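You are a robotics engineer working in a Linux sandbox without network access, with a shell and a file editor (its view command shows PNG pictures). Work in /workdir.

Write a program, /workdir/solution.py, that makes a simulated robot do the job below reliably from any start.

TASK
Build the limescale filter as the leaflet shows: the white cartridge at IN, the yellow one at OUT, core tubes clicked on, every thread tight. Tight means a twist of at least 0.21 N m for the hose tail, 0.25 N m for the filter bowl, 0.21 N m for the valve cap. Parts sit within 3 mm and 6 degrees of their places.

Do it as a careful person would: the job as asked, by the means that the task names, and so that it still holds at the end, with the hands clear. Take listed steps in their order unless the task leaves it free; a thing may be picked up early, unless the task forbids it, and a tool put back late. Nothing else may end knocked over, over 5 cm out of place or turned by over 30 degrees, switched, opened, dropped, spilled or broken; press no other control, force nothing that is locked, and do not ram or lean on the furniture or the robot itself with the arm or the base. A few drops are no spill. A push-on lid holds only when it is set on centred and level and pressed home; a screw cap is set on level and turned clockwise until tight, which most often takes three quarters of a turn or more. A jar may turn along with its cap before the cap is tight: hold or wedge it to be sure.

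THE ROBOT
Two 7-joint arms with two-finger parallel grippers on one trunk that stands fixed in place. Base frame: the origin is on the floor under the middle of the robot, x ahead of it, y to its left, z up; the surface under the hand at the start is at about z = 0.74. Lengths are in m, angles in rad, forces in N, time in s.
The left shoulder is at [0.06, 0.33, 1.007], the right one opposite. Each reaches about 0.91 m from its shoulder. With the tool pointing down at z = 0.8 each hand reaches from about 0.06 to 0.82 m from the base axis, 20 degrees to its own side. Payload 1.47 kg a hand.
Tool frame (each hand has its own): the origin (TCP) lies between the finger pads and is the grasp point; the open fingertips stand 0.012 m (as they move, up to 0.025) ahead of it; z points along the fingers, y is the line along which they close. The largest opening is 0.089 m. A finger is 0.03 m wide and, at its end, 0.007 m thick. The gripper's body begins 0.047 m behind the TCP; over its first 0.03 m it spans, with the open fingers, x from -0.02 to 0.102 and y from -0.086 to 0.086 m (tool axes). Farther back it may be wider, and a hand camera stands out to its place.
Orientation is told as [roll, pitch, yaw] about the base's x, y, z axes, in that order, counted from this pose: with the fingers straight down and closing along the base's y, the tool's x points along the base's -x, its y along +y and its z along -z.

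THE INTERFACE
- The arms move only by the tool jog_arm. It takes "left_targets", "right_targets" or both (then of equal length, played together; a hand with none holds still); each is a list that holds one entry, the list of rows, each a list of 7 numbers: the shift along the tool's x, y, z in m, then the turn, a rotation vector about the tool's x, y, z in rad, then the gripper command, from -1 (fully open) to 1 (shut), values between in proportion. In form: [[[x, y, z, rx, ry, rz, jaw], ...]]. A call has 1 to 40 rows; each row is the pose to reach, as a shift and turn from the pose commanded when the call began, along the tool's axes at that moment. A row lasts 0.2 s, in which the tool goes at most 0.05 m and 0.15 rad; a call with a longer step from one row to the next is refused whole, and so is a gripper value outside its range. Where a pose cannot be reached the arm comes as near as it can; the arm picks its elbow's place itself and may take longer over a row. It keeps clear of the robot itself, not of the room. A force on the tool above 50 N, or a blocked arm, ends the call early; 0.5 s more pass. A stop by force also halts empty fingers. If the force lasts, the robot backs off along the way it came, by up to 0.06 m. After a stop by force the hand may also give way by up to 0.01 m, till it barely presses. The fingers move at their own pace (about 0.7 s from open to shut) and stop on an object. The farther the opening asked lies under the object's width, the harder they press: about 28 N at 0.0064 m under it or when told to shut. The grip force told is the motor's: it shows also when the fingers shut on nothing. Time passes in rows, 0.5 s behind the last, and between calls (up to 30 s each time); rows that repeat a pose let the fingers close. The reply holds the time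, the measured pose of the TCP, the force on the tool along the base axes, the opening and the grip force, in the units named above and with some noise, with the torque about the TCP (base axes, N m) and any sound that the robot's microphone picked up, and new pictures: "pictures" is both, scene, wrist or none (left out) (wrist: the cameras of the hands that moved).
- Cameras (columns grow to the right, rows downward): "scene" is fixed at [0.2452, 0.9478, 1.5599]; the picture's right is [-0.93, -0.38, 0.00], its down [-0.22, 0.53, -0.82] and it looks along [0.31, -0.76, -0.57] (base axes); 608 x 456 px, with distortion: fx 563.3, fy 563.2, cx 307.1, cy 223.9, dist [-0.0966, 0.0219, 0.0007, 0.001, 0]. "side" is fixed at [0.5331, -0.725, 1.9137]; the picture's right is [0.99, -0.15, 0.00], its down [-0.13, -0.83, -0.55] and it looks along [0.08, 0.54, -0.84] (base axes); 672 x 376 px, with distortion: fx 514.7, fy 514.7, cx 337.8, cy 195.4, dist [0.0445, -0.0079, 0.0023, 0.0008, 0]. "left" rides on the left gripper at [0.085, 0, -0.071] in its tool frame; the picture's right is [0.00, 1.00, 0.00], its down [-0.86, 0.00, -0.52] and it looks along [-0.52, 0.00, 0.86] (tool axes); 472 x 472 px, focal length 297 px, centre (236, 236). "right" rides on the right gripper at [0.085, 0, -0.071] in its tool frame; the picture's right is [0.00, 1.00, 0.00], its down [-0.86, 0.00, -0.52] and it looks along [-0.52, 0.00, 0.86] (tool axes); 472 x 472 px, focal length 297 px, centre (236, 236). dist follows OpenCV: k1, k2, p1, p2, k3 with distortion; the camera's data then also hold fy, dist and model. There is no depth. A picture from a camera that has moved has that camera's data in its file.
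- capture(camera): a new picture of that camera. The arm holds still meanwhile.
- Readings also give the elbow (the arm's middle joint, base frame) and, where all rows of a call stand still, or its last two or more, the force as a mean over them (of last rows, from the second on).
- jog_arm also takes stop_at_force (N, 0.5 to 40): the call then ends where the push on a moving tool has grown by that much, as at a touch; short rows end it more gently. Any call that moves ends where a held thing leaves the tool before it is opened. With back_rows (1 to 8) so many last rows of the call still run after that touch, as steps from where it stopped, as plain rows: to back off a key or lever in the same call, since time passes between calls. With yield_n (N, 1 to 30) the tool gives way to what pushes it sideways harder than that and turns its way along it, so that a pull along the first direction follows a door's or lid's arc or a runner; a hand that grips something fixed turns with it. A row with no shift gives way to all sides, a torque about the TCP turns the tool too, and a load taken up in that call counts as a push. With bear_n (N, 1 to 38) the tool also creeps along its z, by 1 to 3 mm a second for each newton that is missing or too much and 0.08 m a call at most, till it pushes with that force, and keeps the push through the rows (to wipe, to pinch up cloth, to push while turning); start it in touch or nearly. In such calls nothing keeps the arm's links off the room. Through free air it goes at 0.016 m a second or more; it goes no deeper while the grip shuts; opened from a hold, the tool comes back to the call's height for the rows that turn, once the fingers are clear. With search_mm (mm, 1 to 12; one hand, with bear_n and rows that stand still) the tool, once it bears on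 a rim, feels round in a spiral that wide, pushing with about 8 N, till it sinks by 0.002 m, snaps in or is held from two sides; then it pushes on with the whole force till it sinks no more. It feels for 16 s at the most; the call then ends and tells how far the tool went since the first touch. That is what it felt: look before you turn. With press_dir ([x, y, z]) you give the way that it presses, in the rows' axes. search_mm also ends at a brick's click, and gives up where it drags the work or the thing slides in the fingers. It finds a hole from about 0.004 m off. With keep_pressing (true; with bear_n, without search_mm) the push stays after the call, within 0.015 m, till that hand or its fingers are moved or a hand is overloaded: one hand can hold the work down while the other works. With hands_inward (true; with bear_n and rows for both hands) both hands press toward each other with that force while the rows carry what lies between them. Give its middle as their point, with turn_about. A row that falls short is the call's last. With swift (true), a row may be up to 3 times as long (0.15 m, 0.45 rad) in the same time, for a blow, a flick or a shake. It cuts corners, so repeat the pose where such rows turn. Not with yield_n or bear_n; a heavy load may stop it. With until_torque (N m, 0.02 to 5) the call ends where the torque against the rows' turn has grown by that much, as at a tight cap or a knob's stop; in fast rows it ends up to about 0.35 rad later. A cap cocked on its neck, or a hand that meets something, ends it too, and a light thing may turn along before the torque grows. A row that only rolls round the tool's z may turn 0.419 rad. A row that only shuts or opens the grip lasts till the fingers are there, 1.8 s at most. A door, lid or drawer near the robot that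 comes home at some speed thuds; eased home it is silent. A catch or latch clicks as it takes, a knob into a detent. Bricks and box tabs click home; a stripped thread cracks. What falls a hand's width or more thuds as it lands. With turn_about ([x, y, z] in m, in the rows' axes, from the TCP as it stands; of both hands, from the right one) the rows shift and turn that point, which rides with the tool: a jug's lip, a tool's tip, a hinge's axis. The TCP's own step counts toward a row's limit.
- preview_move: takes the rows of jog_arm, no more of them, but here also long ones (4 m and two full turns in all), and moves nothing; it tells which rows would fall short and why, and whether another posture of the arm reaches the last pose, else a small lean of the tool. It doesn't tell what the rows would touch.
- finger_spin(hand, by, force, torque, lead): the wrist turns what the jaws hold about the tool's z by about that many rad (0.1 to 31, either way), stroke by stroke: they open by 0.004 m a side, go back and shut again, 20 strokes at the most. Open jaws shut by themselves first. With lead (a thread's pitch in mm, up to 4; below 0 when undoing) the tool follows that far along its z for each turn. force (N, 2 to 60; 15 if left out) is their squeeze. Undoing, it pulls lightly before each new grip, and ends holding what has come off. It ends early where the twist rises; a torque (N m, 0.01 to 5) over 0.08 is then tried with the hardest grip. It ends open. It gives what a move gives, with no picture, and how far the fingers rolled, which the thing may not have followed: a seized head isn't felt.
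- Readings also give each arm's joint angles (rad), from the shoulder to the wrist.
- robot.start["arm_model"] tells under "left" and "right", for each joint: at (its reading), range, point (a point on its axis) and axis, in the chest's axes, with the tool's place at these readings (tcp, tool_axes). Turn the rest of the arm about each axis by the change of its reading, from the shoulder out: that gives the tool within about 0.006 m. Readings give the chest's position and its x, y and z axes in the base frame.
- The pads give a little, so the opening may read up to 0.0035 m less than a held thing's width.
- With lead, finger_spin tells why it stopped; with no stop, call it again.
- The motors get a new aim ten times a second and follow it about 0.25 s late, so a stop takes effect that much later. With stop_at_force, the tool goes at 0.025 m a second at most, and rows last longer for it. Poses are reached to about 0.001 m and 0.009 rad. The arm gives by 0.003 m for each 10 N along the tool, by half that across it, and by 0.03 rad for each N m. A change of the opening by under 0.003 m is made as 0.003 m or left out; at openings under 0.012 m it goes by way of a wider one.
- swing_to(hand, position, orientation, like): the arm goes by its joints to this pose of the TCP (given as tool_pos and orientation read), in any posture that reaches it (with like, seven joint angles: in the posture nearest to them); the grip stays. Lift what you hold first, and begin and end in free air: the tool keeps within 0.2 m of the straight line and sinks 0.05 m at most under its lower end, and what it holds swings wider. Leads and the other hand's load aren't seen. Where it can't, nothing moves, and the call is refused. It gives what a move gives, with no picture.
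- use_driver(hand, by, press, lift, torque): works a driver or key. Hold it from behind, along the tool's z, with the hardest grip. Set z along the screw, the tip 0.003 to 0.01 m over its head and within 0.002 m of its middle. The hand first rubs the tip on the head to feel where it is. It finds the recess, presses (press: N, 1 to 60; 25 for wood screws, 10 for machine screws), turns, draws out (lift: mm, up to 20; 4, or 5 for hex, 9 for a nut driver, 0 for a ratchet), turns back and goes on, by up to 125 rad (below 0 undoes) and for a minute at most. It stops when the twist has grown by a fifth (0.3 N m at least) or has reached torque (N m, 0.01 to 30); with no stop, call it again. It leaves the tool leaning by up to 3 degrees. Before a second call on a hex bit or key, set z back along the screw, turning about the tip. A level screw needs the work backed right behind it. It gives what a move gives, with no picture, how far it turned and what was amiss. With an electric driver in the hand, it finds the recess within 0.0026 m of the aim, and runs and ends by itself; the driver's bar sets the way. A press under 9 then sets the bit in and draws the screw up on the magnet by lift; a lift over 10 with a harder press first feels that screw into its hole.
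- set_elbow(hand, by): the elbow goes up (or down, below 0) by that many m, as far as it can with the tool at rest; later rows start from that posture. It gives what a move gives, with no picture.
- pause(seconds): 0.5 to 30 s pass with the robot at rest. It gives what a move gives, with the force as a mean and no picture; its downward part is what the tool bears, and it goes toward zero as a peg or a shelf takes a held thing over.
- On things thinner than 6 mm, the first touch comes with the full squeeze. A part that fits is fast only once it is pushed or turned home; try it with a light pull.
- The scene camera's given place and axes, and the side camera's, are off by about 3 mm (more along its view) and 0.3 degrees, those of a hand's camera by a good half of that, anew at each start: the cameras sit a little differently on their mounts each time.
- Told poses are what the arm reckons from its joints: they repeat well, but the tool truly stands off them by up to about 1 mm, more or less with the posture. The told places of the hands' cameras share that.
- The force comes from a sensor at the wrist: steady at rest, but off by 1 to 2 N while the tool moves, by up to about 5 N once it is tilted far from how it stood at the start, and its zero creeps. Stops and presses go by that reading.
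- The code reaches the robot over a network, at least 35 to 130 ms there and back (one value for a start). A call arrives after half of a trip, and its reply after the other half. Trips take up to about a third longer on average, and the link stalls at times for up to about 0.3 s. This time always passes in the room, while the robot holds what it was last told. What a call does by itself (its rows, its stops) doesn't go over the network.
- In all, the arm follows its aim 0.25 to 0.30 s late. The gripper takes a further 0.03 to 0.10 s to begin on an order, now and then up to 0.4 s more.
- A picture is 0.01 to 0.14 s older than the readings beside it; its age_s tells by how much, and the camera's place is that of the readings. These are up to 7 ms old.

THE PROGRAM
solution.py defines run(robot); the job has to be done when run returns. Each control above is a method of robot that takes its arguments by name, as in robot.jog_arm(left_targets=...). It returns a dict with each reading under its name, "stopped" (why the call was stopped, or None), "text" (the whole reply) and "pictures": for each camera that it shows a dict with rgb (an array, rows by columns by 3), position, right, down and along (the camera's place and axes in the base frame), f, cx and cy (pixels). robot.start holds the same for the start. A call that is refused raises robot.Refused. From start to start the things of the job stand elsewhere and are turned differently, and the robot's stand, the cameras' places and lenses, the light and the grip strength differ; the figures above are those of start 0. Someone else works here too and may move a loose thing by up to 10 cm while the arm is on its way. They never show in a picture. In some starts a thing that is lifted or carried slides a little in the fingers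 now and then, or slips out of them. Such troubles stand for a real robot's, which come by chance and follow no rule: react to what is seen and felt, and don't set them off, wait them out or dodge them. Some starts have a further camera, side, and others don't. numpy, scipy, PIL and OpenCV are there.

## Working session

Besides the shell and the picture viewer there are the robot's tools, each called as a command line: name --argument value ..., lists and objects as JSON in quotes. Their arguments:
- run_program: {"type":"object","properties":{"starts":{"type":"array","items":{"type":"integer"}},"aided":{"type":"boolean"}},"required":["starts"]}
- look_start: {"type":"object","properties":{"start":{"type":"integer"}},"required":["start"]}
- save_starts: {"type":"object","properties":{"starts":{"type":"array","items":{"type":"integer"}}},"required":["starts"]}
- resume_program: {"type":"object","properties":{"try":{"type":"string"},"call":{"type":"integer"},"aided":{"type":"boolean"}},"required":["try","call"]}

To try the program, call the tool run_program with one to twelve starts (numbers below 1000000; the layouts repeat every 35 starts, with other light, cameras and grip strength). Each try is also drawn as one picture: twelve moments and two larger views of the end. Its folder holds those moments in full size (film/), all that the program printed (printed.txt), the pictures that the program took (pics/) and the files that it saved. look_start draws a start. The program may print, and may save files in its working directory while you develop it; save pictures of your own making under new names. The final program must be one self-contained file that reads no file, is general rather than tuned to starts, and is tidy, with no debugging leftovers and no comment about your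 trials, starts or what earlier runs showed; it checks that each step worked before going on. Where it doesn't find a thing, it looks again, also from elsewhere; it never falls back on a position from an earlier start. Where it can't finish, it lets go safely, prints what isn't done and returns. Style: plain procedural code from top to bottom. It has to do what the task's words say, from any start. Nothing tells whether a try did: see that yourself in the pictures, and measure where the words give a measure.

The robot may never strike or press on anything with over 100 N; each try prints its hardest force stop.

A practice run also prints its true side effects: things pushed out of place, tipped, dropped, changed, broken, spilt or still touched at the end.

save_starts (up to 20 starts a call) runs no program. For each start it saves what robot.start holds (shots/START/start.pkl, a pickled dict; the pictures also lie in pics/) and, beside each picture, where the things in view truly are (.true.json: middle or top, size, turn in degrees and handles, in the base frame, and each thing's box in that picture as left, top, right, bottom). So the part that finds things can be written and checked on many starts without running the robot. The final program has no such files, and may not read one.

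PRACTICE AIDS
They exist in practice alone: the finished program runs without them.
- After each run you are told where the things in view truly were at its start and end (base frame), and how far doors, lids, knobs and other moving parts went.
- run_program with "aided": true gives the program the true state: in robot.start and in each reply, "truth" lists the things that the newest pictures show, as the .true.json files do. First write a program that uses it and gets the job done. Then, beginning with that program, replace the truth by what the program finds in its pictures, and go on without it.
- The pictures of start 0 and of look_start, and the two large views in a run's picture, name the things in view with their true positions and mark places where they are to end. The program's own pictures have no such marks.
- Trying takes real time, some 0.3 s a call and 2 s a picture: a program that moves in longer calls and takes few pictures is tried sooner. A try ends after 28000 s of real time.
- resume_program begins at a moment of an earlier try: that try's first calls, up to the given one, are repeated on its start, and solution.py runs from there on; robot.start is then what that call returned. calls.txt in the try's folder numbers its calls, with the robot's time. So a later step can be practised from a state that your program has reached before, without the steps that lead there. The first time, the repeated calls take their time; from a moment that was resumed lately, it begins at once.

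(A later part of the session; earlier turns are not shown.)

```bash
cd /workdir; cut -c1-220 runs/019_start93/log.txt | grep -v nudge | sed -n 2,175p
```

```text
[19 23s r51] mount left [0.7037 0.1326 4.7117] 0.83 [-1.5 -0.4  1.3  1.8 -1.  -0.2] sag 0.7
[26 40s r82] mount right [0.7062 0.1321 4.7126] 0.78 [-1.5 -0.9  1.2 -1.8  1.1  2.4] sag -0.2
[26 40s r118] found tub(604.1,347.5,783.9 m1.29) rin(527.1,432.4,751.4 t12 y-171 m1.25) tub(606.1,-82.1,784.1 m1.23) cap(508.0,197.8,754.0 t83 y170 m1.04) rin(430.3,-152.9,745.6 m1.04) tai(464.2,171.3,754.4 t111 y-119 m1
[26 40s r119] ===== stand_bowls_up
[28 67s r154] grip bow(745.9,348.4,774.3 t84 y-20 m0.85) left merit 2.44 [744.4 348.9 784. ] [ 2.8  -0.04 -0.1 ] [0.5 0.  9.8] [ 1.  0. -0.]
[30 70s r160]    again bow(745.9,348.4,774.3 t84 y-20 m0.85) -> bow(744.5,351.4,774.3 t84 y-19) 0.79
[33 78s r175]    closed 0.052 [-0.  -0.3 -0.4]
[35 79s r179] put [423.8 516.6 777.7] [ 1.96 -0.01 -0.  ]
[37 84s r193]    touched True [0.2 0.7 4. ]
[41 88s r203]    again bow(424.2,516.7,771.5 t90 y-68) -> bow(403.5,506.0,767.3 t92 y-67) 0.84
[43 91s r208] grip bow(832.1,-85.8,772.7 t90 y-169 m0.80) right merit 4.85 [819.9 -88.1 783.1] [-2.95  0.12 -0.64] [ 3.5  0.  15.8] [-0.79  0.   -0.61]
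[45 95s r218]    again bow(832.1,-85.8,772.7 t90 y-169 m0.80) -> bow(831.3,-86.1,770.9 t89 y-170) 1.17
[49 104s r232]    closed 0.052 [-0.1 -0.4 -0.4]
[51 105s r236] put [444.  -53.7 792.5] [1.96 0.83 0.34]
[53 112s r255]    touched True [ 0.8 -0.  -1.8]
[57 115s r264]    again bow(440.9,-44.2,779.5) -> bow(444.5,-50.7,779.5) 0.58
[60 123s r281]    preview left hand would fall short: row 11, 12, 13 (row 11: joint 7 at its end (1 is at the shoulder); short by 0.001 m and 0.628 rad; another posture of the arm reaches the last pose)
[61 123s r282] grip bow(403.5,506.0,767.3 t92 y-67) left merit 4.79 [407.8 495.6 780.6] [1.97 0.76 0.32] [ 2.   0.  17.3] [ 0.71  0.   -0.71]
[63 126s r288]    again bow(403.5,506.0,767.3 t92 y-67) -> bow(401.1,509.2,767.1 t93 y-67) 0.81
[70 137s r308]    closed 0.0516 [ 0.6  0.3 -0.1]
[72 138s r311] put [413.2 272.6 790.6] [ 1.18 -0.74  0.31]
[74 145s r326]    touched True [ 0.5  0.5 -6.4]
[78 148s r333]    again bow(408.4,260.4,779.5) -> bow(406.2,259.7,779.5) 0.85
[78 148s r333] ===== bring_head_near
[81 152s r341]    head 0.82 [-1.8  0.7  0. ] [ 0.  -0.2  0. ] yaw 4.7109
[85 158s r357] pulled [-15.   9.   0.] [-14.    7.7   0. ] None [ 4.2 -3.   0.1]
[88 162s r368]    head 0.78 [-0.3  0.2  0. ] [ 0.  -0.1  0. ] yaw 4.7349
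[88 162s r368] ===== fit valve valve port
[89 162s r368] grip val(558.3,172.1,759.0 m0.93) left merit 3.00 [558.3 172.1 785.9] [-1.99 -0.   -0.  ] [ 0.   0.  26.9] [-0. -0. -1.]
[92 169s r380]    again val(558.3,172.1,759.0 m0.93) -> val(556.4,173.2,759.0) 1.26
[95 175s r389]    closed 0.012 [-0.  -0.1 -0.2]
[99 178s r397]    slide [-0.  -0.5 -1. ] [ 0.024 -0.002 -1.   ] [0.83 0.53 0.44 0.45 0.47]
[99 178s r397]    head 0.8 [-0.5 -0.2  0. ] [-0.   0.1  0. ] yaw 4.7357
[103 183s r411]    lower gate 0.792 [-0.1  0.1 -3.6] [-1.1  0.2 -0. ] True [ 0.4 -0.1  0.9] [-0.04 -0.03  0.  ]
[107 186s r420]    head 0.77 [-0. -0.  0.] [-0.   0.1  0. ] yaw 4.7360
[107 186s r420]    seated valve [-0.1  0.3 -0.4] 0.65 [0.69 0.99]
[107 186s r420] ===== fit strainer IN port
[108 186s r420] grip str(545.6,132.2,758.7 m0.78) left merit 3.00 [545.6 132.2 786.2] [ 2.32 -0.   -0.  ] [ 0.   0.  27.5] [-0. -0. -1.]
[110 190s r430]    again str(545.6,132.2,758.7 m0.78) -> str(543.7,131.9,758.7) 1.01
[113 196s r441]    closed 0.0161 [0.3 0.  0.8]
[117 199s r451]    slide [-0.   0.  -0.1] [-0.022  0.002 -1.   ] [0.68 0.31 0.15 0.18 0.29]
[117 199s r451]    head 0.85 [-0.   0.3  0. ] [-0.  0.  0.] yaw 4.7379
[122 205s r471]    lower gate 0.792 [-0.5  0.3 -3.3] [-0.3  0.6 -0.3] True [ 2.  -1.4  0.8] [-0.09 -0.07  0.  ]
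[126 208s r482]    head 0.78 [0.2 0.1 0. ] [-0.  0.  0.] yaw 4.7379
[126 208s r482]    seated strainer [-0.5 -0.  -0.6] 0.67 [0.5  0.99]
[126 208s r482] ===== fit strainer OUT port
[127 208s r483] grip str(463.4,48.0,751.3 m0.96) left merit 3.00 [463.4  48.  778.7] [ 0.57 -0.    0.  ] [ 0.   0.  27.5] [-0. -0. -1.]
[129 213s r493]    again str(463.4,48.0,751.3 m0.96) -> str(460.5,47.0,751.2) 1.11
[132 218s r503]    closed 0.0161 [ 0.1 -0.  -1. ]
[136 222s r513]    slide [-0.   0.5 -0.5] [ 0.001  0.005 -1.   ] [0.69 0.35 0.21 0.03 0.16]
[136 222s r513]    head 0.81 [-0.  -1.1  0. ] [0. 0. 0.] yaw 4.7307
[138 225s r524]    lower gate 0.792 [-0.1 -0.2 -3.8] [-0.2  0.6  0.2] True [ 0.4 -0.8  1. ] [-0.07  0.03  0.01]
[142 228s r536]    head 0.76 [ 0.3 -0.4  0. ] [0. 0. 0.] yaw 4.7304
[142 228s r536]    seated strainer [-0.5  0.5  0.3] 0.75 [0.47 0.99]
[142 228s r536] ===== fit cap valve port
[144 233s r544] grip cap(508.0,197.8,754.0 t83 y170 m1.04) right merit 1.39 [505.8 193.7 776.4] [-0.22  0.16 -0.18] [ 2.   0.  22.8] [ 0.97  0.   -0.26]
[146 239s r555]    again cap(508.0,197.8,754.0 t83 y170 m1.04) -> cap(508.3,198.3,754.0 t96 y-11) 0.99
[148 245s r564] grip cap(508.3,198.3,754.0 t96 y-11 m1.04) left merit 3.11 [520.3 195.9 771.6] [2.94 0.1  0.48] [-2.5  0.  21.3] [ 0.92  0.   -0.38]
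[150 249s r571]    again cap(508.3,198.3,754.0 t96 y-11 m1.04) -> cap(509.5,197.9,754.0 t84 y168) 0.7
[151 249s r572] grip cap(509.5,197.9,754.0 t84 y168 m1.04) left merit 1.37 [517.3 196.2 772.5] [ 2.93 -0.01 -0.03] [-8.5  0.  18.3] [-0.99  0.   -0.13]
[153 251s r576]    again cap(509.5,197.9,754.0 t84 y168 m1.04) -> cap(507.0,198.2,754.0 t91 y167) 1.0
[156 257s r585]    closed 0.0271 [ 0.5 -0.2  0.1]
[158 258s r589] put [398.3 106.3 772.3] [-2.36  0.01 -0.01]
[160 264s r602]    touched True [ 0.2 -0.3  0.1]
[164 267s r609]    again cap(392.2,99.7,754.1 t90 y-135) -> cap(391.9,102.4,754.1 t91 y-134) 1.23
[165 267s r610] grip cap(391.9,102.4,754.1 t91 y-134) left merit 4.37 [380.7  90.8 770.4] [ 0.8   0.48 -0.46] [-2.5  0.  22.8] [ 0.79  0.   -0.61]
[168 275s r621]    again cap(391.9,102.4,754.1 t91 y-134) -> cap(391.8,101.2,753.9 t93 y45) 0.74
[169 275s r622] grip cap(391.8,101.2,753.9 t93 y45) left merit 3.87 [397.4 106.9 770.5] [-2.35 -0.22  0.22] [-2.5  0.  18.3] [ 0.97  0.   -0.26]
[172 282s r635]    again cap(391.8,101.2,753.9 t93 y45) -> cap(391.8,102.1,753.9 t87 y-134) 1.13
[173 282s r636] grip cap(391.8,102.1,753.9 t87 y-134) left merit 4.63 [381.5  91.6 770.2] [ 0.8   0.34 -0.33] [-5.5  0.  21.3] [ 0.87  0.   -0.5 ]
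[176 290s r650]    again cap(391.8,102.1,753.9 t87 y-134) -> cap(391.5,101.4,753.9 t93 y45) 0.9
[176 290s r650] TROUBLE the cap does not keep its place
[183 302s r671] found cap(390.8,100.9,754.0 t92 y45 m1.25) missing []
[183 302s r671] ===== fit cap valve port
[184 302s r673] grip cap(390.8,100.9,754.0 t92 y45 m1.25) left merit 4.35 [398.5 108.7 772.3] [-2.35 -0.3   0.3 ] [-2.5  0.  21.3] [ 0.92  0.   -0.38]
[186 306s r679]    again cap(390.8,100.9,754.0 t92 y45 m1.25) -> cap(391.8,102.2,753.9 t87 y-134) 1.09
[187 306s r680] grip cap(391.8,102.2,753.9 t87 y-134 m1.25) left merit 4.63 [381.6  91.7 770.3] [ 0.8   0.34 -0.33] [-5.5  0.  21.3] [ 0.87  0.   -0.5 ]
[190 314s r693]    again cap(391.8,102.2,753.9 t87 y-134 m1.25) -> cap(391.8,101.7,753.9 t93 y45) 0.9
[191 314s r695] grip cap(391.8,101.7,753.9 t93 y45 m1.25) left merit 3.86 [397.5 107.5 770.4] [-2.35 -0.23  0.23] [-2.5  0.  18.3] [ 0.97  0.   -0.26]
[194 322s r707]    again cap(391.8,101.7,753.9 t93 y45 m1.25) -> cap(392.1,102.1,753.9 t87 y-133) 1.14
[194 322s r707] TROUBLE the cap does not keep its place
[201 333s r729] found cap(391.9,101.6,754.0 t91 y-135 m1.23) missing []
[201 333s r729] ===== fit cap valve port
[202 333s r730] grip cap(391.9,101.6,754.0 t91 y-135 m1.23) left merit 4.36 [380.6  90.2 770.4] [ 0.79  0.47 -0.47] [-2.5  0.  22.8] [ 0.79  0.   -0.61]
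[204 337s r736]    again cap(391.9,101.6,754.0 t91 y-135 m1.23) -> cap(392.1,102.2,753.8 t92 y45) 0.79
[205 337s r738] grip cap(392.1,102.2,753.8 t92 y45 m1.23) left merit 4.35 [399.9 110.  772.2] [-2.36 -0.3   0.3 ] [-2.5  0.  21.3] [ 0.92  0.   -0.38]
[208 345s r748]    again cap(392.1,102.2,753.8 t92 y45 m1.23) -> cap(391.8,102.0,753.7 t87 y-133) 1.08
[209 345s r749] grip cap(391.8,102.0,753.7 t87 y-133 m1.23) left merit 4.65 [381.9  91.4 770.2] [ 0.82  0.34 -0.32] [-5.5  0.  21.3] [ 0.87  0.   -0.5 ]
[212 353s r761]    again cap(391.8,102.0,753.7 t87 y-133 m1.23) -> cap(391.7,101.5,753.7 t87 y-135) 0.76
[215 359s r771]    closed 0.0271 [ 0.3 -0.4  0. ]
[217 360s r775] put [381.1  73.1 768.3] [-2.36  0.74 -0.74]
[220 370s r799]    touched True [-0.2 -0.5  1.4]
[224 373s r807]    again cap(391.7,83.7,752.5) -> cap(389.3,83.5,752.5) 1.25
[225 373s r808] grip cap(389.3,83.5,752.5) left merit 2.97 [389.3  83.5 771.8] [ 1.41  0.   -0.  ] [ 0.   0.  19.3] [-0. -0. -1.]
[228 379s r818]    again cap(389.3,83.5,752.5) -> cap(389.7,83.4,752.5) 1.02
[232 386s r829]    closed 0.0276 [ 0.7 -0.7 -0.5]
[236 390s r841]    slide [ 0.  -0.7 -0.4] [ 0.01   0.001 -1.   ] [1.09 0.96 0.81 0.68 0.63]
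[236 390s r841]    head 0.67 [-1.3  1.1  0. ] [-0.1 -0.   0. ] yaw 4.7327
[238 394s r851]    lower gate 0.805 [ 0.1 -0.2 -3.9] [-0.2 -0.5 -5.4] True [-0.2  0.2  0.8] [-0.04  0.02  0.  ]
[240 394s r856]    head 0.81 [ 0.  -0.3  0. ] [0.  0.1 0. ] yaw 4.7365
[245 400s r870]    lower gate 0.805 [ 0.1  0.2 -3.8] [-0.2 -0.1 -5.4] True [0.2 0.5 0.9] [-0.08  0.01  0.01]
[247 401s r873]    head 0.78 [-0.  -0.1  0. ] [0.  0.1 0. ] yaw 4.7359
[252 407s r886]    lower gate 0.805 [-0.6  0.  -3.2] [ 0.7  0.  -3.8] True [-1.5  1.5  0.7] [0.06 0.04 0.01]
[253 407s r921]    NOTE the left tool went since the first touch: [-0.0027, 0.0016, -0.0058] | stopped in row 2 (left hand): it sank and bears again, or is held from two sides; the commanded pose is now the measured one
[253 415s r921]    search the left tool went since the first touch: [-0.0027, 0.0016, -0.0058] | stopped in row 2 (left hand): it sank and bears again, or is held from two sides; the commanded pose is now the measured on
[259 420s r943]    head 0.7 [-1.8  0.7  0. ] [-0.1  0.   0. ] yaw 4.7325
[259 420s r943]    seated cap [-0.4 -0.2  4.2] 0.78 [0.75 1.  ]
[259 420s r943] ===== fit tail IN port
[260 420s r946] grip tai(464.2,171.3,754.4 t111 y-119 m1.03) left merit 3.88 [461.  165.4 766.7] [-2.07  0.89 -0.49] [-7.   0.  12.1] [-0.79  0.   -0.61]
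[263 428s r958]    again tai(464.2,171.3,754.4 t111 y-119 m1.03) -> tai(461.8,171.9,754.4 t110 y-120) 1.18
[266 435s r968]    closed 0.0319 [ 0.4  0.1 -0.3]
[268 436s r973] put [386.8  87.4 772. ] [ 1.18  0.64 -0.27]
[271 446s r998]    touched True [ 0.6  0.4 -0.7]
[275 449s r1005]    again tai(390.8,95.7,764.5) -> tai(389.9,94.1,764.5) 0.99
[276 449s r1006] grip tai(389.9,94.1,764.5) left merit 2.96 [389.9  94.1 771.6] [ 2.25 -0.   -0.  ] [0.  0.  7.1] [-0. -0. -1.]
[278 452s r1012]    again tai(389.9,94.1,764.5) -> tai(390.2,94.8,764.5) 1.17
[283 462s r1028]    closed 0.0319 [-0.2  0.5  0.1]
[287 466s r1040]    slide [ 0.1 -0.3  0.1] [-0.009  0.    -1.   ] [1.02 0.71 0.6  0.48 0.47]
[287 466s r1040]    head 0.77 [-0.8  0.   0. ] [ 0. -0.  0.] yaw 4.7355
[290 470s r1052]    lower gate 0.804 [-0.2  0.1 -3.9] [0.2 0.3 0.4] True [-0.1  0.3  0.7] [-0.07  0.04  0.02]
[294 474s r1063]    head 0.77 [-0.5  0.   0. ] [-0.  0.  0.] yaw 4.7373
[294 474s r1063]    seated tail [-0.1 -0.3  3. ] 0.5 [0.63 1.  ]
[294 474s r1063] ===== fit tail OUT port
[296 479s r1071] grip tai(651.5,-95.2,762.7 t90 y92 m0.99) right merit 1.78 [ 652.3 -114.7  781.5] [-1.53  0.13  0.01] [17.   0.  21.1] [0.99 0.   0.13]
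[298 483s r1080]    again tai(651.5,-95.2,762.7 t90 y92 m0.99) -> tai(650.7,-96.4,762.7 t98 y93) 0.95
[301 490s r1093]    closed 0.0316 [ 0.6 -0.4  0.6]
[303 491s r1100] put [ 432.1 -271.6  771.1] [-1.18  0.24  0.1 ]
[305 497s r1114]    touched True [ 1.2 -0.   2.8]
[309 500s r1121]    again tai(425.2,-252.0,758.3 t90 y112) -> tai(420.2,-243.4,758.3 t92 y113) 1.0
[311 504s r1129] grip tai(420.2,-243.4,758.3 t92 y113) left merit 4.62 [ 417.8 -237.7  767.8] [ 1.96 -0.87 -0.36] [-4.   0.  10.6] [-0.61  0.   -0.79]
[313 510s r1141]    again tai(420.2,-243.4,758.3 t92 y113) -> tai(417.6,-240.8,758.4 t91 y111) 0.94
[316 516s r1153]    closed 0.0312 [-0.1  0.3  0.2]
[318 517s r1158] put [ 415.3 -255.6  770.4] [ 0.39  0.25 -0.6 ]
[320 524s r1176]    touched True [ 0.3 -0.9  8.8]
[324 527s r1184]    again tai(424.2,-253.1,764.5) -> tai(413.0,-256.2,764.5) 1.0
[325 527s r1185] grip tai(413.0,-256.2,764.5) left merit 3.00 [ 413.  -256.2  771.6] [2.75 0.   0.  ] [0.  0.  7.1] [-0. -0. -1.]
[328 534s r1196]    again tai(413.0,-256.2,764.5) -> tai(412.9,-256.2,764.5) 1.11
[331 540s r1208]    closed 0.0319 [ 0.5 -0.1 -0.1]
[335 546s r1222]    slide [ 0.  -0.7  0.5] [-0.004  0.002 -1.   ] [0.97 0.76 0.59 0.51 0.5 ]
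[335 546s r1222]    head 0.85 [ 0.5 -0.7  0. ] [0. 0. 0.] yaw 4.7403
[340 552s r1238]    lower gate 0.804 [ 0.1  0.1 -3.2] [0.2 0.5 0.2] True [-0.2  0.5  0.5] [-0.08 -0.04  0.01]
[344 556s r1248]    head 0.85 [-0.   0.4  0. ] [-0.  -0.1  0. ] yaw 4.7396
[344 556s r1248]    seated tail [-0.2 -0.3  2.6] 0.4 [0.66 1.  ]
[344 556s r1248] ===== fit gasket IN neck
[345 556s r1249] grip gas(688.5,432.2,756.6 m0.86) left merit 3.00 [704.3 416.  780.2] [-2.37 -0.    0.  ] [  0.  -22.6  23.6] [-0. -0. -1.]
[347 560s r1255]    again gas(688.5,432.2,756.6 m0.86) -> gas(688.8,432.5,756.5) 1.14
[350 565s r1267]    closed 0.0103 [ 0.2  0.6 -0.3]
[351 565s r1268]    held [ -1.1 -24.2  23.8] [-0.9 -1.6  0. ] [-0.  0. -1.] 0.7
[355 569s r1281]    slide [-0.   0.4 -0. ] [-0.005  0.001 -1.   ] [ 1.36  0.87  0.83  0.15 -0.08]
[355 569s r1281]    head 0.81 [-0.   0.2  0. ] [0.1 0.1 0. ] yaw 4.7352
[360 574s r1293]    lower gate 0.7965 [ 0.2  0.2 -3.5] [-0.6  0.1 -0.8] True [-0.1  0.7  0.8] [-0.12 -0.04  0.02]
[362 575s r1295]    head 0.77 [ 0.1 -0.1  0. ] [0. 0. 0.] yaw 4.7350
[365 578s r1303]    lower gate 0.7965 [ 0.2  0.  -3.3] [-0.   0.1 -0.8] True [0.  0.6 0.7] [-0.1  -0.06  0.01]
[367 579s r1306]    head 0.78 [0.3 0.1 0. ] [-0. -0.  0.] yaw 4.7352
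[372 584s r1317]    lower gate 0.7965 [-0.4 -0.2 -3. ] [ 0.3  0.1 -0.7] True [0.1 0.7 1.1] [-0.09 -0.02  0.02]
[373 602s r1384]    search the left tool went since the first touch: [-0.0026, -0.0025, 0.0001] [ 1.5  1.9 -0.6]
[375 604s r1392] TROUBLE the gasket does not go on at the IN neck
[377 605s r1398]    preview left hand would fall short: row 10, 11 (row 10: joint 7 at its end (1 is at the shoulder); short by 0.005 m and 0.96 rad; another posture of the arm reaches the last pose)
[378 605s r1399] put [ 422.1 -235.7  765.8] [ 0.79  0.   -0.  ]
[381 614s r1421]    touched True [-1.1  0.2 -0.2]
[385 618s r1428]    again gas(438.6,-251.9,742.0) -> gas(435.9,-250.9,741.9) 1.1
[385 618s r1428] ===== fit gasket IN neck
[387 624s r1436] grip gas(691.1,-167.5,756.8 m0.90) right merit 3.00 [ 692.9 -190.1  780.4] [-3.06 -0.    0.  ] [  0.  -22.6  23.6] [-0. -0. -1.]
[389 628s r1442]    again gas(691.1,-167.5,756.8 m0.90) -> gas(691.3,-167.4,756.7) 0.72
[393 634s r1455]    closed 0.0103 [ 0.2  0.6 -0.2]
[394 634s r1458]    held [ -1.1 -23.7  23.9] [-0.8 -1.1 -0. ] [ 0.002 -0.002 -1.   ] 0.26
[396 636s r1464] put [376.   82.4 765.9] [ 2.36 -0.   -0.  ]
[398 643s r1480]    touched True [ 0.2 -0.5 -0.5]
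[402 646s r1486]    again gas(392.2,99.4,742.0) -> gas(392.8,97.4,741.9) 1.06
[405 652s r1496] grip gas(392.8,97.4,741.9) left merit 3.00 [415.3  95.4 765.4] [ 1.48 -0.    0.  ] [ 0.  22.6 23.6] [-0. -0. -1.]
[407 657s r1503]    again gas(392.8,97.4,741.9) -> gas(390.8,97.8,741.7) 1.2
[411 663s r1511]    closed 0.0103 [-0.5  0.1 -0. ]
[412 663s r1513]    held [-0.9 23.2 23.5] [-1.3  0.6 -0. ] [ 0.001 -0.002 -1.   ] 0.79
[416 667s r1525]    slide [0.1 0.6 0.6] [ 0.002 -0.003 -1.   ] [1.53 1.22 0.93 0.18 0.07]
```

```bash
cd /workdir; cut -c1-230 runs/019_start59/log.txt | sed -n 2,60p; echo; cut -c1-200 runs/019_start56/log.txt | grep -E "TROUBLE|lower|search|=====|preview|gasket|gas\(|END|again tai|touched"
```

```text
[19 23s r51] mount left [0.7315 0.079  1.5669] 0.69 [-2.2 -1.6 -1.3 -0.3 -0.3 -3. ] sag -0.4
[26 41s r84] mount right [0.7326 0.0791 1.5647] 0.75 [ 0.  -0.9  2.4 -2.3  3.2  1.1] sag -1.0
[26 41s r119] found whi(657.4,-129.7,779.3 m1.31) tub(605.5,-132.8,784.4 m1.24) bow(791.7,-163.8,773.6 t92 y-142 m1.19) tub(604.5,296.4,784.0 m1.19) cap(593.5,101.9,759.6 m1.18) rin(592.5,-255.6,752.9 m1.15) rin(471.7,371.7,745.8 
[26 41s r119] ===== stand_bowls_up
[27 41s r147] grip bow(791.7,-163.8,773.6 t92 y-142 m1.19) right merit 4.83 [ 781.7 -171.7  783.6] [-2.48  0.42 -0.54] [ 3.5  0.  15.8] [-0.79  0.   -0.61]
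[29 64s r153]    again bow(791.7,-163.8,773.6 t92 y-142 m1.19) -> bow(792.6,-162.9,772.4 t95 y-142) 1.23
[34 73s r168]    closed 0.052 [-0.2 -0.6  0.6]
[36 75s r175] put [ 443.7 -180.9  793.7] [1.96 0.83 0.34]
[38 83s r194]    touched True [-0.2 -1.3 -3.8]
[42 86s r204]    again bow(440.9,-175.7,779.5) -> bow(443.2,-178.2,779.5) 0.76
[42 86s r204] ===== bring_head_near
[47 98s r226]    head 0.78 [-1.4 -0.6  0. ] [-0.  -0.1  0. ] yaw 1.5683
[51 107s r256] pulled [-42.  18.   0.] [-41.   15.2  -0.2] None [ 6.6 -2.6  0.2]
[54 109s r267]    head 0.72 [ 0.1 -1.2  0. ] [-0.  0.  0.] yaw 1.6697
[57 112s r274]    head 0.71 [-0.6 -0.1  0. ] [-0.  -0.2  0. ] yaw 1.6685
[61 118s r292] pulled [-5.2  4.5  0. ] [-4.9  2.4 -0.3] None [ 5.4 -2.6  0.3]
[64 122s r304]    head 0.66 [0.6 0.5 0. ] [-0.  0.  0.] yaw 1.6831
[67 123s r308]    head 0.73 [-0.9 -0.5  0. ] [ 0.  -0.1  0. ] yaw 1.6845
[71 129s r323] pulled [-0.9 -1.2  0. ] [ 0.  -0.1  0. ] None [1.1 2.2 1.2]
[74 132s r329]    head 0.71 [-0.   0.2  0. ] [-0.  -0.1  0. ] yaw 1.6835
[77 134s r335]    head 0.79 [-0.1  0.6  0. ] [ 0.  -0.1  0. ] yaw 1.6857
[81 140s r347] pulled [-0.  -0.7  0. ] [0. 0. 0.] None [-0.5 -0.1  1.1]
[84 142s r355]    head 0.74 [ 0.1 -0.1  0. ] [ 0.  -0.1  0. ] yaw 1.6874
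[87 145s r361]    head 0.67 [-0.5 -0.1  0. ] [-0.  -0.2  0. ] yaw 1.6850
[91 150s r374] pulled [-0.2 -1.   0. ] [-0.1 -0.1  0. ] None [1.9 1.  0.3]
[94 153s r381]    head 0.7 [-0.2  0.6  0. ] [-0. -0.  0.] yaw 1.6875
[94 153s r381] ===== fit valve valve port
[95 153s r382] grip val(466.4,160.5,751.9 m0.91) left merit 3.00 [466.4 160.5 778.8] [-2.74 -0.    0.  ] [ 0.   0.  26.9] [-0. -0. -1.]
[98 159s r393]    again val(466.4,160.5,751.9 m0.91) -> val(466.0,161.2,751.9) 1.04
[101 165s r401]    closed 0.012 [ 0.6  0.1 -0.2]
[105 169s r412]    slide [ 0.  -0.3  0.7] [ 0.015 -0.008 -1.   ] [0.84 0.76 0.56 0.63 0.63]
[105 169s r412]    head 0.52 [0.1 0.8 0. ] [-0.   0.1  0. ] yaw 1.6971
[108 173s r425]    lower gate 0.792 [ 0.1 -0.1 -3.4] [0.2 0.4 0.4] True [ 0.3 -0.6  1.5] [-0.01  0.    0.  ]
[112 176s r436]    head 0.56 [-0.1 -0.6  0. ] [0.  0.1 0. ] yaw 1.6969
[112 176s r436]    seated valve [-0.5  0.5 -0.8] 0.6 [0.55 0.99]
[112 176s r436] ===== fit strainer IN port
[112 176s r436] TROUBLE the IN port is out of reach
[113 178s r438] ===== fit strainer IN port
[113 178s r438] TROUBLE the IN port is out of reach
[114 179s r441] ===== fit strainer IN port
[114 179s r441] TROUBLE the IN port is out of reach
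[115 180s r443] ===== fit strainer IN port
[115 180s r443] TROUBLE the IN port is out of reach
[116 181s r445] ===== fit strainer IN port
[116 181s r445] TROUBLE the IN port is out of reach
[116 181s r445] STOPPED by dev limit
[116 181s r445] END real 445

[0 0s r0] ===== survey
[26 39s r108] ===== stand_bowls_up
[36 74s r168]    preview left hand would fall short: row 8, 9, 10 (row 8: joint 1 at its end (1 is at the shoulder); short by 0.046 m and 0.227 rad; another posture of the arm reaches the last pose)
[37 74s r168]    preview left hand would fall short: row 6, 7, 8, 9, 10 (row 6: joint 1 at its end (1 is at the shoulder); short by 0.034 m and 0.175 rad; another posture of the arm reaches the last p
[38 74s r169]    preview left hand would fall short: row 5, 6, 7, 8, 9, 10 (row 5: joint 1 at its end (1 is at the shoulder); short by 0.032 m and 0.175 rad; another posture of the arm reaches the las
[42 83s r193]    touched True [ 0.7 -0.5  0. ]
[46 86s r202] ===== bring_head_near
[46 86s r202] ===== fit valve valve port
[62 107s r252]    lower gate 0.792 [ 0.9 -0.  -4.1] [-0.1 -0.2  0.2] True [ 0.2 -0.3  0.3] [0.03 0.01 0.01]
[66 110s r261] ===== fit strainer IN port
[81 128s r304]    lower gate 0.792 [ 0.5 -0.4 -3.5] [  0.3  -1.  -10.2] True [-0.3  0.5  0.2] [0.05 0.01 0.01]
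[88 133s r318]    lower gate 0.792 [-0.1 -0.8 -2.7] [ -0.6   0.1 -11.7] True [-0.1  0.   0.8] [-0.01  0.01  0.01]
[95 139s r335]    lower gate 0.792 [ 1.1  0.1 -3.7] [ 0.1 -0.5  0.1] True [-0.8  0.5  0.6] [ 0.06 -0.03  0.01]
[99 142s r345] ===== fit strainer OUT port
[100 142s r346]    preview left hand would fall short: row 10, 11, 12 (row 10: joint 1, 7 at its end (1 is at the shoulder); short by 0.005 m and 1.518 rad; another posture of the arm reaches the last
[116 160s r384]    lower gate 0.792 [ 0.1 -0.5 -3.4] [  0.1  -1.  -10.9] True [-0.6  0.2  0.3] [ 0.03 -0.03  0.01]
[123 166s r399]    lower gate 0.792 [-0.4  0.5 -3.3] [  0.3  -0.1 -11.8] True [-0.3  0.2  0.5] [-0.01 -0.03  0.01]
[129 170s r412]    lower gate 0.792 [-0.2 -0.2 -3.3] [ -0.2  -0.6 -10.6] True [-0.5  0.2  0.4] [ 0.   -0.05  0.  ]
[130 179s r462]    search the left tool went since the first touch: [-0.0025, 0.0, 0.0001] | stopped in row 2 (left hand): it sank and bears again, or is held from two sides; the commanded pose is now
[136 184s r482] ===== fit cap valve port
[153 206s r543]    lower gate 0.805 [-0.4 -0.4 -3.3] [-0.1  0.  -4.8] True [-0.5  0.4  1. ] [-0.01 -0.05  0.01]
[160 212s r561]    lower gate 0.805 [-0.2 -0.8 -2.9] [-0.5  0.4 -4.9] True [-0.5  0.   0.5] [-0.01 -0.05  0.01]
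[164 217s r575]    lower gate 0.805 [ 0.1 -0.2 -3.5] [-0.4 -0.8  0.8] True [-0.2  0.9  0.6] [ 0.01 -0.02  0.02]
[168 220s r584] ===== fit tail IN port
[169 220s r586]    preview left hand would fall short: row 5, 6, 7, 8, 9 (row 5: joint 1 at its end (1 is at the shoulder); short by 0.012 m and 0.07 rad; another posture of the arm reaches the last p
[170 220s r587]    preview left hand would fall short: row 6, 7, 8, 9 (row 6: joint 1 at its end (1 is at the shoulder); short by 0.014 m and 0.087 rad; another posture of the arm reaches the last pos
[171 220s r587]    preview left hand would fall short: row 5, 6, 7, 8, 9 (row 5: joint 1 at its end (1 is at the shoulder); short by 0.032 m and 0.227 rad; another posture of the arm reaches the last 
[173 224s r595]    preview right hand would fall short: row 11, 12 (row 11: joint 7 at its end (1 is at the shoulder); short by 0.002 m and 0.279 rad; another posture of the arm reaches the last pose)
[174 224s r597]    preview right hand would fall short: row 11, 12 (row 11: joint 7 at its end (1 is at the shoulder); short by 0.003 m and 0.297 rad; another posture of the arm reaches the last pose)
[175 224s r599]    preview right hand would fall short: row 11, 12 (row 11: joint 7 at its end (1 is at the shoulder); short by 0.003 m and 0.244 rad; another posture of the arm reaches the last pose)
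[178 230s r608]    again tai(516.0,-68.4,762.5 t92 y-98 m1.05) -> tai(518.9,-67.9,762.6 t94 y-99) 0.86
[185 243s r636]    touched True [ 1.2 -0.8 -0.7]
[189 246s r643]    again tai(402.1,-245.8,764.5) -> tai(398.5,-242.6,764.5 t180 y-62) 0.4
[189 246s r643] TROUBLE the tail is not where it was
[197 264s r678] ===== fit tail IN port
[201 274s r695]    again tai(397.7,-243.4,764.4 m1.19) -> tai(399.1,-243.7,764.4) 1.12
[213 290s r733]    lower gate 0.804 [-0.2 -1.  -3.4] [-0.3  0.8 -5.1] True [-0.2  0.2  0.1] [-0.01 -0.05  0.02]
[220 296s r751]    lower gate 0.804 [ 0.2 -0.  -3.4] [-0.7  0.3 -5.1] True [0.1 0.  0.2] [ 0.   -0.06  0.01]
[227 302s r771]    lower gate 0.804 [-0.2  0.6 -3.2] [-0.3  0.   0.3] True [-0.1  0.2  0.4] [-0.06 -0.02  0.  ]
[231 306s r781] ===== fit tail OUT port
[234 311s r789]    again tai(465.9,0.4,755.5 t90 y-89 m0.96) -> tai(467.6,0.7,755.8 t92 y-90) 0.91
[241 324s r817]    touched True [ 0.6  0.1 -0.1]
[245 327s r824]    again tai(411.9,187.9,764.5) -> tai(415.0,189.8,764.5) 0.86
[248 330s r831]    again tai(415.0,189.8,764.5) -> tai(414.5,189.2,764.6) 1.11
[258 345s r867]    lower gate 0.804 [-0.2 -0.1 -3.8] [-0.1 -0.2  0.1] True [-0.3 -0.1  0. ] [ 0.04 -0.02  0.03]
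[262 348s r877] ===== fit gasket IN neck
[264 352s r883] grip gas(638.6,-218.5,756.9 m1.05) right merit 3.00 [ 639.4 -241.1  780.4] [-3.11  0.   -0.  ] [  0.  -22.6  23.6] [-0. -0. -1.]
[266 356s r890]    again gas(638.6,-218.5,756.9 m1.05) -> gas(639.2,-218.8,756.7) 1.11
[272 361s r902]    preview right hand would fall short: row 7, 8 (row 7: joint 1 at its end (1 is at the shoulder); short by 0.023 m and 0.052 rad; another posture of the arm reaches the last pose)
[273 361s r902]    preview right hand would fall short: row 8, 9 (row 8: joint 1 at its end (1 is at the shoulder); short by 0.035 m and 0.087 rad; another posture of the arm reaches the last pose)
[274 361s r903]    preview right hand would fall short: row 7, 8, 9 (row 7: joint 1 at its end (1 is at the shoulder); short by 0.003 m and 0.017 rad; another posture of the arm reaches the last pose)
[275 361s r904]    preview right hand would fall short: row 8, 9, 10, 11 (row 8: joint 1 at its end (1 is at the shoulder); short by 0.008 m and 0.017 rad; another posture of the arm reaches the last 
[276 361s r904]    preview right hand would fall short: row 9, 10, 11, 12 (row 9: joint 1 at its end (1 is at the shoulder); short by 0.018 m and 0.052 rad; another posture of the arm reaches the last
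[277 361s r905]    preview right hand would fall short: row 11, 12, 13 (row 11: joint 1 at its end (1 is at the shoulder); short by 0.015 m and 0.052 rad; another posture of the arm reaches the last p
[278 361s r906]    preview right hand would fall short: row 8, 9, 10 (row 8: joint 1 at its end (1 is at the shoulder); short by 0.012 m and 0.052 rad; another posture of the arm reaches the last pose
[279 361s r906]    preview right hand would fall short: row 8, 9, 10, 11 (row 8: joint 1 at its end (1 is at the shoulder); short by 0.003 m and 0.0 rad; another posture of the arm reaches the last po
[279 361s r906] TROUBLE the right hand has no way to the IN neck
[283 370s r928]    touched True [ 1.2 -1.1 -0.3]
[287 373s r934]    again gas(505.3,-397.2,742.0) -> gas(502.7,-398.5,741.9) 1.14
[287 373s r934] ===== fit gasket IN neck
[288 373s r935] grip gas(502.7,-398.5,741.9) right merit 3.00 [ 515.6 -417.2  765.4] [-2.54 -0.    0.  ] [  0.  -22.6  23.6] [-0. -0. -1.]
[291 380s r948]    again gas(502.7,-398.5,741.9) -> gas(503.0,-398.3,741.7) 1.17
[301 389s r968]    preview right hand would fall short: row 10, 11 (row 10: joint 1 at its end (1 is at the shoulder); short by 0.018 m and 0.035 rad; another posture of the arm reaches the last pose)
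[302 389s r969]    preview right hand would fall short: row 11, 12 (row 11: joint 1 at its end (1 is at the shoulder); short by 0.024 m and 0.052 rad; another posture of the arm reaches the last pose)
[303 389s r970]    preview right hand would fall short: row 8, 9 (row 8: joint 1 at its end (1 is at the shoulder); short by 0.048 m and 0.0 rad; another posture of the arm reaches the last pose)
[304 389s r971]    preview right hand would fall short: row 11, 12 (row 11: joint 1 at its end (1 is at the shoulder); short by 0.033 m and 0.087 rad; another posture of the arm reaches the last pose)
[305 389s r972]    preview right hand would fall short: row 7, 8, 9 (row 7: joint 1 at its end (1 is at the shoulder); short by 0.005 m and 0.0 rad; another posture of the arm reaches the last pose)
[306 389s r973]    preview right hand would fall short: row 8, 9 (row 8: joint 1 at its end (1 is at the shoulder); short by 0.041 m and 0.0 rad; another posture of the arm reaches the last pose)
[307 389s r974]    preview right hand would fall short: row 9, 10 (row 9: joint 1 at its end (1 is at the shoulder); short by 0.013 m and 0.017 rad; another posture of the arm reaches the last pose)
[308 389s r975]    preview right hand would fall short: row 7, 8, 9 (row 7: joint 1 at its end (1 is at the shoulder); short by 0.007 m and 0.0 rad; another posture of the arm reaches the last pose)
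[308 389s r975] TROUBLE the right hand has no way to the IN neck
[313 400s r1002]    touched True [ 0.4  0.4 -0.5]
[317 402s r1010]    again gas(504.5,-395.5,742.0) -> gas(502.2,-396.3,741.9) 1.14
[317 402s r1010] ===== fit gasket IN neck
[318 402s r1011] grip gas(502.2,-396.3,741.9) right merit 3.00 [ 514.7 -415.   765.4] [-2.55 -0.    0.  ] [  0.  -22.6  23.6] [-0. -0. -1.]
[321 410s r1023]    again gas(502.2,-396.3,741.9) -> gas(502.6,-396.2,741.7) 1.11
[329 417s r1038]    preview right hand would fall short: row 10, 11 (row 10: joint 1 at its end (1 is at the shoulder); short by 0.022 m and 0.052 rad; another posture of the arm reaches the last pose
[330 417s r1040]    preview right hand would fall short: row 11, 12 (row 11: joint 1 at its end (1 is at the shoulder); short by 0.029 m and 0.07 rad; another posture of the arm reaches the last pose)
[331 417s r1041]    preview right hand would fall short: row 8, 9 (row 8: joint 1 at its end (1 is at the shoulder); short by 0.049 m and 0.0 rad; another posture of the arm reaches the last pose)
[332 417s r1042]    preview right hand would fall short: row 11, 12 (row 11: joint 1 at its end (1 is at the shoulder); short by 0.037 m and 0.087 rad; another posture of the arm reaches the last pose
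[333 417s r1043]    preview right hand would fall short: row 7, 8, 9 (row 7: joint 1 at its end (1 is at the shoulder); short by 0.005 m and 0.0 rad; another posture of the arm reaches the last pose)
[334 417s r1044]    preview right hand would fall short: row 8, 9 (row 8: joint 1 at its end (1 is at the shoulder); short by 0.042 m and 0.0 rad; another posture of the arm reaches the last pose)
[335 417s r1045]    preview right hand would fall short: row 7, 8, 9 (row 7: joint 1 at its end (1 is at the shoulder); short by 0.008 m and 0.017 rad; another posture of the arm reaches the last pose
[336 417s r1046]    preview right hand would fall short: row 9, 10 (row 9: joint 1 at its end (1 is at the shoulder); short by 0.017 m and 0.035 rad; another posture of the arm reaches the last pose)
[336 417s r1046] TROUBLE the right hand has no way to the IN neck
[337 418s r1048] TROUBLE there is no room for the gasket
[337 418s r1048] END real 1048
```

```bash
cd /workdir; cut -c1-200 runs/019_start73/log.txt | grep -vE "   head 0|slide|seated" | sed -n 2,150p
```

```text
[19 24s r54] mount left [ 0.6563 -0.0178  4.7115] 0.88 [-0.8 -0.8 -0.8  0.2 -2.9  2.2] sag -0.0
[26 42s r85] mount right [ 0.6541 -0.0185  4.716 ] 0.69 [ 0.3  0.3 -0.4  8.9 -0.6 -1.6] sag 1.0
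[26 42s r120] found rin(476.6,278.0,750.3 t10 y-177 m1.32) rin(433.0,-327.2,746.0 m1.26) cap(421.4,-61.5,752.4 m1.11) tub(555.0,-233.7,784.3 m1.10) val(496.9,41.7,758.8 m1.00) tub(556.4,197.0,784.4 m1
[26 42s r120] ===== stand_bowls_up
[27 42s r148] grip bow(777.4,-242.6,768.7 t86 y-129 m0.93) right merit 4.88 [ 770.1 -251.6  780. ] [-2.25  0.46 -0.37] [ 3.5  0.  15.8] [-0.79  0.   -0.61]
[29 66s r155]    again bow(777.4,-242.6,768.7 t86 y-129 m0.93) -> bow(798.1,-222.4,774.6 t87 y-1) 0.24
[29 66s r155] TROUBLE the bowl is not where it was
[36 79s r180] found bow(823.1,-214.1,765.1 t91 y-126 m1.05) missing []
[36 79s r180] ===== stand_bowls_up
[37 79s r182] grip bow(823.1,-214.1,765.1 t91 y-126 m1.05) right merit 4.83 [ 815.6 -224.3  775.3] [-2.21  0.54 -0.4 ] [ 3.5  0.  15.8] [-0.79  0.   -0.61]
[39 84s r190]    again bow(823.1,-214.1,765.1 t91 y-126 m1.05) -> bow(824.5,-213.4,765.0 t94 y-127) 1.11
[42 92s r204]    closed 0.0517 [ 0.   0.4 -0. ]
[44 93s r209] put [399.1  28.9 794. ] [2.36 0.63 0.63]
[46 100s r227]    touched True [ 0.8  0.4 -3.2]
[50 104s r235]    again bow(394.7,34.6,779.5) -> bow(396.2,29.6,779.6) 0.71
[50 104s r235] ===== bring_head_near
[50 104s r235] ===== fit valve valve port
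[53 110s r248] grip val(496.9,41.7,758.8 m1.00) left merit 2.20 [496.9  41.7 785.7] [1.96 0.   0.  ] [ 0.   0.  26.9] [-0. -0. -1.]
[55 114s r255]    again val(496.9,41.7,758.8 m1.00) -> val(496.7,41.4,758.8) 1.2
[58 120s r268]    closed 0.012 [-0.2 -0.3 -0.4]
[65 125s r285]    nudge [ 2.4  2.  -8.5] [ 0.2 -0.8 -1.4] [-0.1  0.1  0.9] [ 0.1 -0.1 -0.6]
[66 127s r292]    lower gate 0.792 [ 0.1 -0.1 -4.1] [ -0.    0.7 -10.7] True [-0.5  0.   0.1] [-0.04 -0.04  0.01]
[71 132s r307]    lower gate 0.792 [ 0.   0.2 -3.6] [0.2 0.7 0.2] True [-0.1 -0.8  0.7] [-0.06  0.01  0.01]
[75 135s r318] ===== fit strainer IN port
[76 135s r318] grip str(542.5,93.0,758.0 m0.93) left merit 2.60 [542.5  93.  785.5] [-2.68  0.   -0.  ] [ 0.   0.  27.5] [-0. -0. -1.]
[78 141s r327]    again str(542.5,93.0,758.0 m0.93) -> str(542.7,93.3,758.0) 1.0
[83 148s r338]    closed 0.0155 [ 0.4 -0.2 -0. ]
[91 155s r353]    nudge [ 0.7  0.3 -8.3] [-0.8 -0.1  0.4] [ 0.5  0.6 -0.9] [-0.1 -1.   0.7] [0.5 0.6 0.3]
[92 157s r359]    lower gate 0.792 [ 0.5  0.6 -3.2] [-0.4 -0.3  0.7] True [-0.1  0.2  0.4] [-0.04 -0.04  0.  ]
[96 160s r368] ===== fit strainer OUT port
[98 164s r373] grip str(530.9,-6.3,758.4 m0.87) right merit 3.00 [530.9  -6.3 785.9] [-2.15  0.   -0.  ] [ 0.   0.  27.5] [-0. -0. -1.]
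[100 169s r382]    again str(530.9,-6.3,758.4 m0.87) -> str(530.5,-5.7,758.4) 1.0
[103 175s r391]    closed 0.016 [0.4 0.2 0.5]
[111 184s r410]    nudge [-1.7 -2.1 -8.3] [ 0.5 -0.6 -0. ] [0.  1.  0.2] [0.1 0.9 0.2] [-0.5 -0.5 -0.1]
[112 186s r416]    lower gate 0.792 [-0.5 -0.5 -3.6] [-0.2 -0.3  0.7] False [-1.   0.9  3.4] [0.06 0.05 0.  ]
[116 189s r427] ===== fit cap valve port
[117 189s r428] grip cap(421.4,-61.5,752.4 m1.11) right merit 3.00 [421.4 -61.5 771.7] [-0.57  0.   -0.  ] [ 0.   0.  19.3] [-0. -0. -1.]
[120 195s r441]    again cap(421.4,-61.5,752.4 m1.11) -> cap(418.1,-61.0,752.4) 1.27
[123 201s r452]    closed 0.028 [ 0.2  0.5 -0.6]
[131 208s r474]    nudge [-0.7  1.1 -8.4] [-0.   0.4 -0.3] [-0.5  0.1 -0.3] [-0.5  0.1 -0.3] [-0.5  0.2 -0.3]
[132 210s r483]    lower gate 0.805 [-0.5  0.2 -3.8] [ 1.  -0.4  0.4] True [-0.7 -0.4 -1.3] [ 0.04 -0.09 -0.02]
[136 213s r492] ===== fit tail IN port
[138 218s r502] grip tai(498.5,81.5,760.3 t110 y-9 m0.93) left merit 2.33 [495.1  82.  777.3] [2.99 0.01 0.09] [ 5.   0.  16.6] [0.97 0.   0.26]
[140 222s r511]    again tai(498.5,81.5,760.3 t110 y-9 m0.93) -> tai(497.1,79.6,760.2 t113 y-9) 1.12
[143 229s r526]    closed 0.0316 [ 0.2 -0.  -0.4]
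[145 230s r531] put [404.3 171.  770.3] [-1.96  0.29 -0.12]
[147 236s r547]    touched True [0.4 0.  0.9]
[151 239s r555]    again tai(408.5,180.0,756.4 t90 y67) -> tai(415.8,184.9,756.4 t100 y69) 0.99
[152 239s r556] grip tai(415.8,184.9,756.4 t100 y69) left merit 4.23 [417.7 189.8 771. ] [-1.94 -0.53  0.21] [ 3.5  0.  15.1] [ 0.92  0.   -0.38]
[154 242s r561]    again tai(415.8,184.9,756.4 t100 y69) -> tai(415.1,184.3,756.4 t99 y69) 0.9
[157 249s r572]    closed 0.0312 [ 0.  -0.1 -0.2]
[159 250s r578]    preview left hand would fall short: row 10, 11 (row 10: joint 7 at its end (1 is at the shoulder); short by 0.001 m and 0.349 rad; another posture of the arm reaches the last pose)
[160 250s r581]    preview left hand would fall short: row 10, 11, 12 (row 10: joint 7 at its end (1 is at the shoulder); short by 0.001 m and 0.279 rad; another posture of the arm reaches the last po
[161 250s r583]    preview left hand would fall short: row 10, 11 (row 10: joint 7 at its end (1 is at the shoulder); short by 0.001 m and 0.279 rad; another posture of the arm reaches the last pose)
[162 250s r583] put [408.  226.8 771.5] [ 1.57 -1.02  0.  ]
[165 260s r605]    touched True [0.7 0.6 5.1]
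[169 263s r612]    again tai(408.8,216.1,764.5) -> tai(408.7,226.5,764.5) 1.07
[170 263s r612] grip tai(408.7,226.5,764.5) left merit 2.69 [408.7 226.5 771.6] [-2.87 -0.    0.  ] [0.  0.  7.1] [-0. -0. -1.]
[172 268s r620]    again tai(408.7,226.5,764.5) -> tai(409.9,227.8,764.5) 1.17
[175 275s r630]    closed 0.0321 [-0.  -0.1  0.2]
[178 276s r641]    NOTE stopped in row 8 (left hand): the held thing left the tool; the commanded pose is now the measured one
[178 278s r641] TROUBLE the part slipped out of the fingers
[185 288s r662] found tai(547.6,44.8,761.4 t110 y83 m1.06) missing []
[185 288s r662] ===== fit tail IN port
[186 288s r664] grip tai(547.6,44.8,761.4 t110 y83 m1.06) left merit 2.75 [548.5  52.9 775.3] [ 1.45 -0.87  0.11] [-5.5  0.  15.1] [-0.87  0.   -0.5 ]
[188 294s r673]    again tai(547.6,44.8,761.4 t110 y83 m1.06) -> tai(547.5,44.0,761.4 t110 y83) 1.09
[191 300s r685]    closed 0.0316 [-0.5 -0.2 -0.1]
[193 301s r690] put [402.6 198.9 775.4] [ 1.18  0.71 -0.29]
[195 308s r705]    touched True [ 1.3  0.6 -0.6]
[199 311s r714]    again tai(406.6,206.3,764.5) -> tai(407.0,202.7,764.5) 1.11
[200 311s r714] grip tai(407.0,202.7,764.5) left merit 2.73 [407.  202.7 771.6] [ 0.88 -0.    0.  ] [0.  0.  7.1] [-0. -0. -1.]
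[202 314s r719]    again tai(407.0,202.7,764.5) -> tai(407.3,203.3,764.6) 1.2
[205 321s r730]    closed 0.0316 [-0.2 -0.6 -0.4]
[211 328s r751]    lower gate 0.804 [ 0.   0.1 -3.5] [ 0.4 -0.2  0.4] True [0.1 0.  0.4] [-0.01  0.01 -0.01]
[215 331s r762] ===== fit tail OUT port
[216 331s r764] grip tai(518.3,-132.7,760.9 t91 y25 m0.95) left merit 3.89 [ 517.6 -132.9  776.8] [-2.71 -0.12  0.25] [ 5.   0.  15.1] [ 0.97  0.   -0.26]
[219 339s r776]    again tai(518.3,-132.7,760.9 t91 y25 m0.95) -> tai(518.8,-134.7,760.6 t89 y25) 0.86
[222 346s r787]    closed 0.0316 [ 0.5 -0.2  0.4]
[224 347s r791] put [ 418.4 -225.6  771.9] [ 0.79 -0.71  0.71]
[227 357s r812]    touched True [ 0.2 -0.6 -2.1]
[231 360s r819]    again tai(412.9,-231.6,764.5) -> tai(422.4,-226.4,764.5) 0.5
[233 365s r829] grip tai(422.4,-226.4,764.5) right merit 2.77 [ 422.4 -226.4  771.6] [ 2.88 -0.   -0.  ] [0.  0.  7.1] [-0. -0. -1.]
[235 370s r837]    again tai(422.4,-226.4,764.5) -> tai(420.5,-227.2,764.5) 1.12
[238 377s r848]    closed 0.0316 [-0.3 -0.1 -0.5]
[246 384s r866]    nudge [-3.3 -2.7 -9.5] [-0.9  1.2  0.6] [0.7 0.3 0.6] [-0.6  0.1 -0.3] [0.8 0.3 0.5]
[247 386s r873]    lower gate 0.804 [ 0.8  0.3 -3. ] [-0.4 -0.8  0.9] True [ 0.  -0.3  0.3] [0.04 0.02 0.  ]
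[251 390s r884] ===== fit gasket IN neck
[253 394s r890] grip gas(641.3,282.0,756.6 m0.94) left merit 3.00 [621.1 271.9 780.2] [ 2.03 -0.   -0.  ] [  0.  -22.6  23.6] [-0. -0. -1.]
[255 398s r896]    again gas(641.3,282.0,756.6 m0.94) -> gas(641.0,281.6,756.5) 1.18
[258 403s r906]    closed 0.0104 [ 0.2 -0.2  0.1]
[259 403s r908]    held [ -1.2 -22.6  23.6] [-1. -0. -0.] [ 0.002 -0.003 -1.   ] 0.44
[267 412s r935]    nudge [ 0.2  0.4 -9.3] [0.5 1.1 1.8] [ 0.6 -0.   0.5] [-0.3 -0.2  0.8] [-0.1 -0.2 -0.4]
[268 413s r940]    lower gate 0.7965 [-0.1 -0.2 -3.9] [0.3 0.2 0.4] True [-0.1  0.5  0.5] [-0.03  0.01 -0.01]
[273 420s r956]    gasket tips 801.1 0.0468 True
[277 427s r971]    gasket tips 800.9 0.0468 True
[280 432s r983]    gasket tips 802.0 0.0463 True
[280 432s r983] TROUBLE the gasket does not go down the IN neck
[293 446s r1013] found  missing ['gasket']
[293 446s r1013] ===== fit gasket IN neck
[295 450s r1020] grip gas(639.6,-318.8,756.9 m0.84) right merit 3.00 [ 643.1 -341.1  780.5] [-2.99 -0.    0.  ] [  0.  -22.6  23.6] [-0. -0. -1.]
[298 456s r1031]    again gas(639.6,-318.8,756.9 m0.84) -> gas(639.1,-318.3,756.8) 1.17
[301 461s r1042]    closed 0.0 [-0.1  0.1 -2. ]
[303 463s r1049] TROUBLE the gasket was not between the fingers
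[310 473s r1069] found  missing ['gasket', 'gasket']
[322 488s r1105] found  missing ['gasket', 'gasket']
[322 488s r1105] ===== fit gasket IN neck
[322 488s r1105] TROUBLE no gasket was found
[322 488s r1105] STOPPED by dev limit
[322 488s r1105] END real 1105
```

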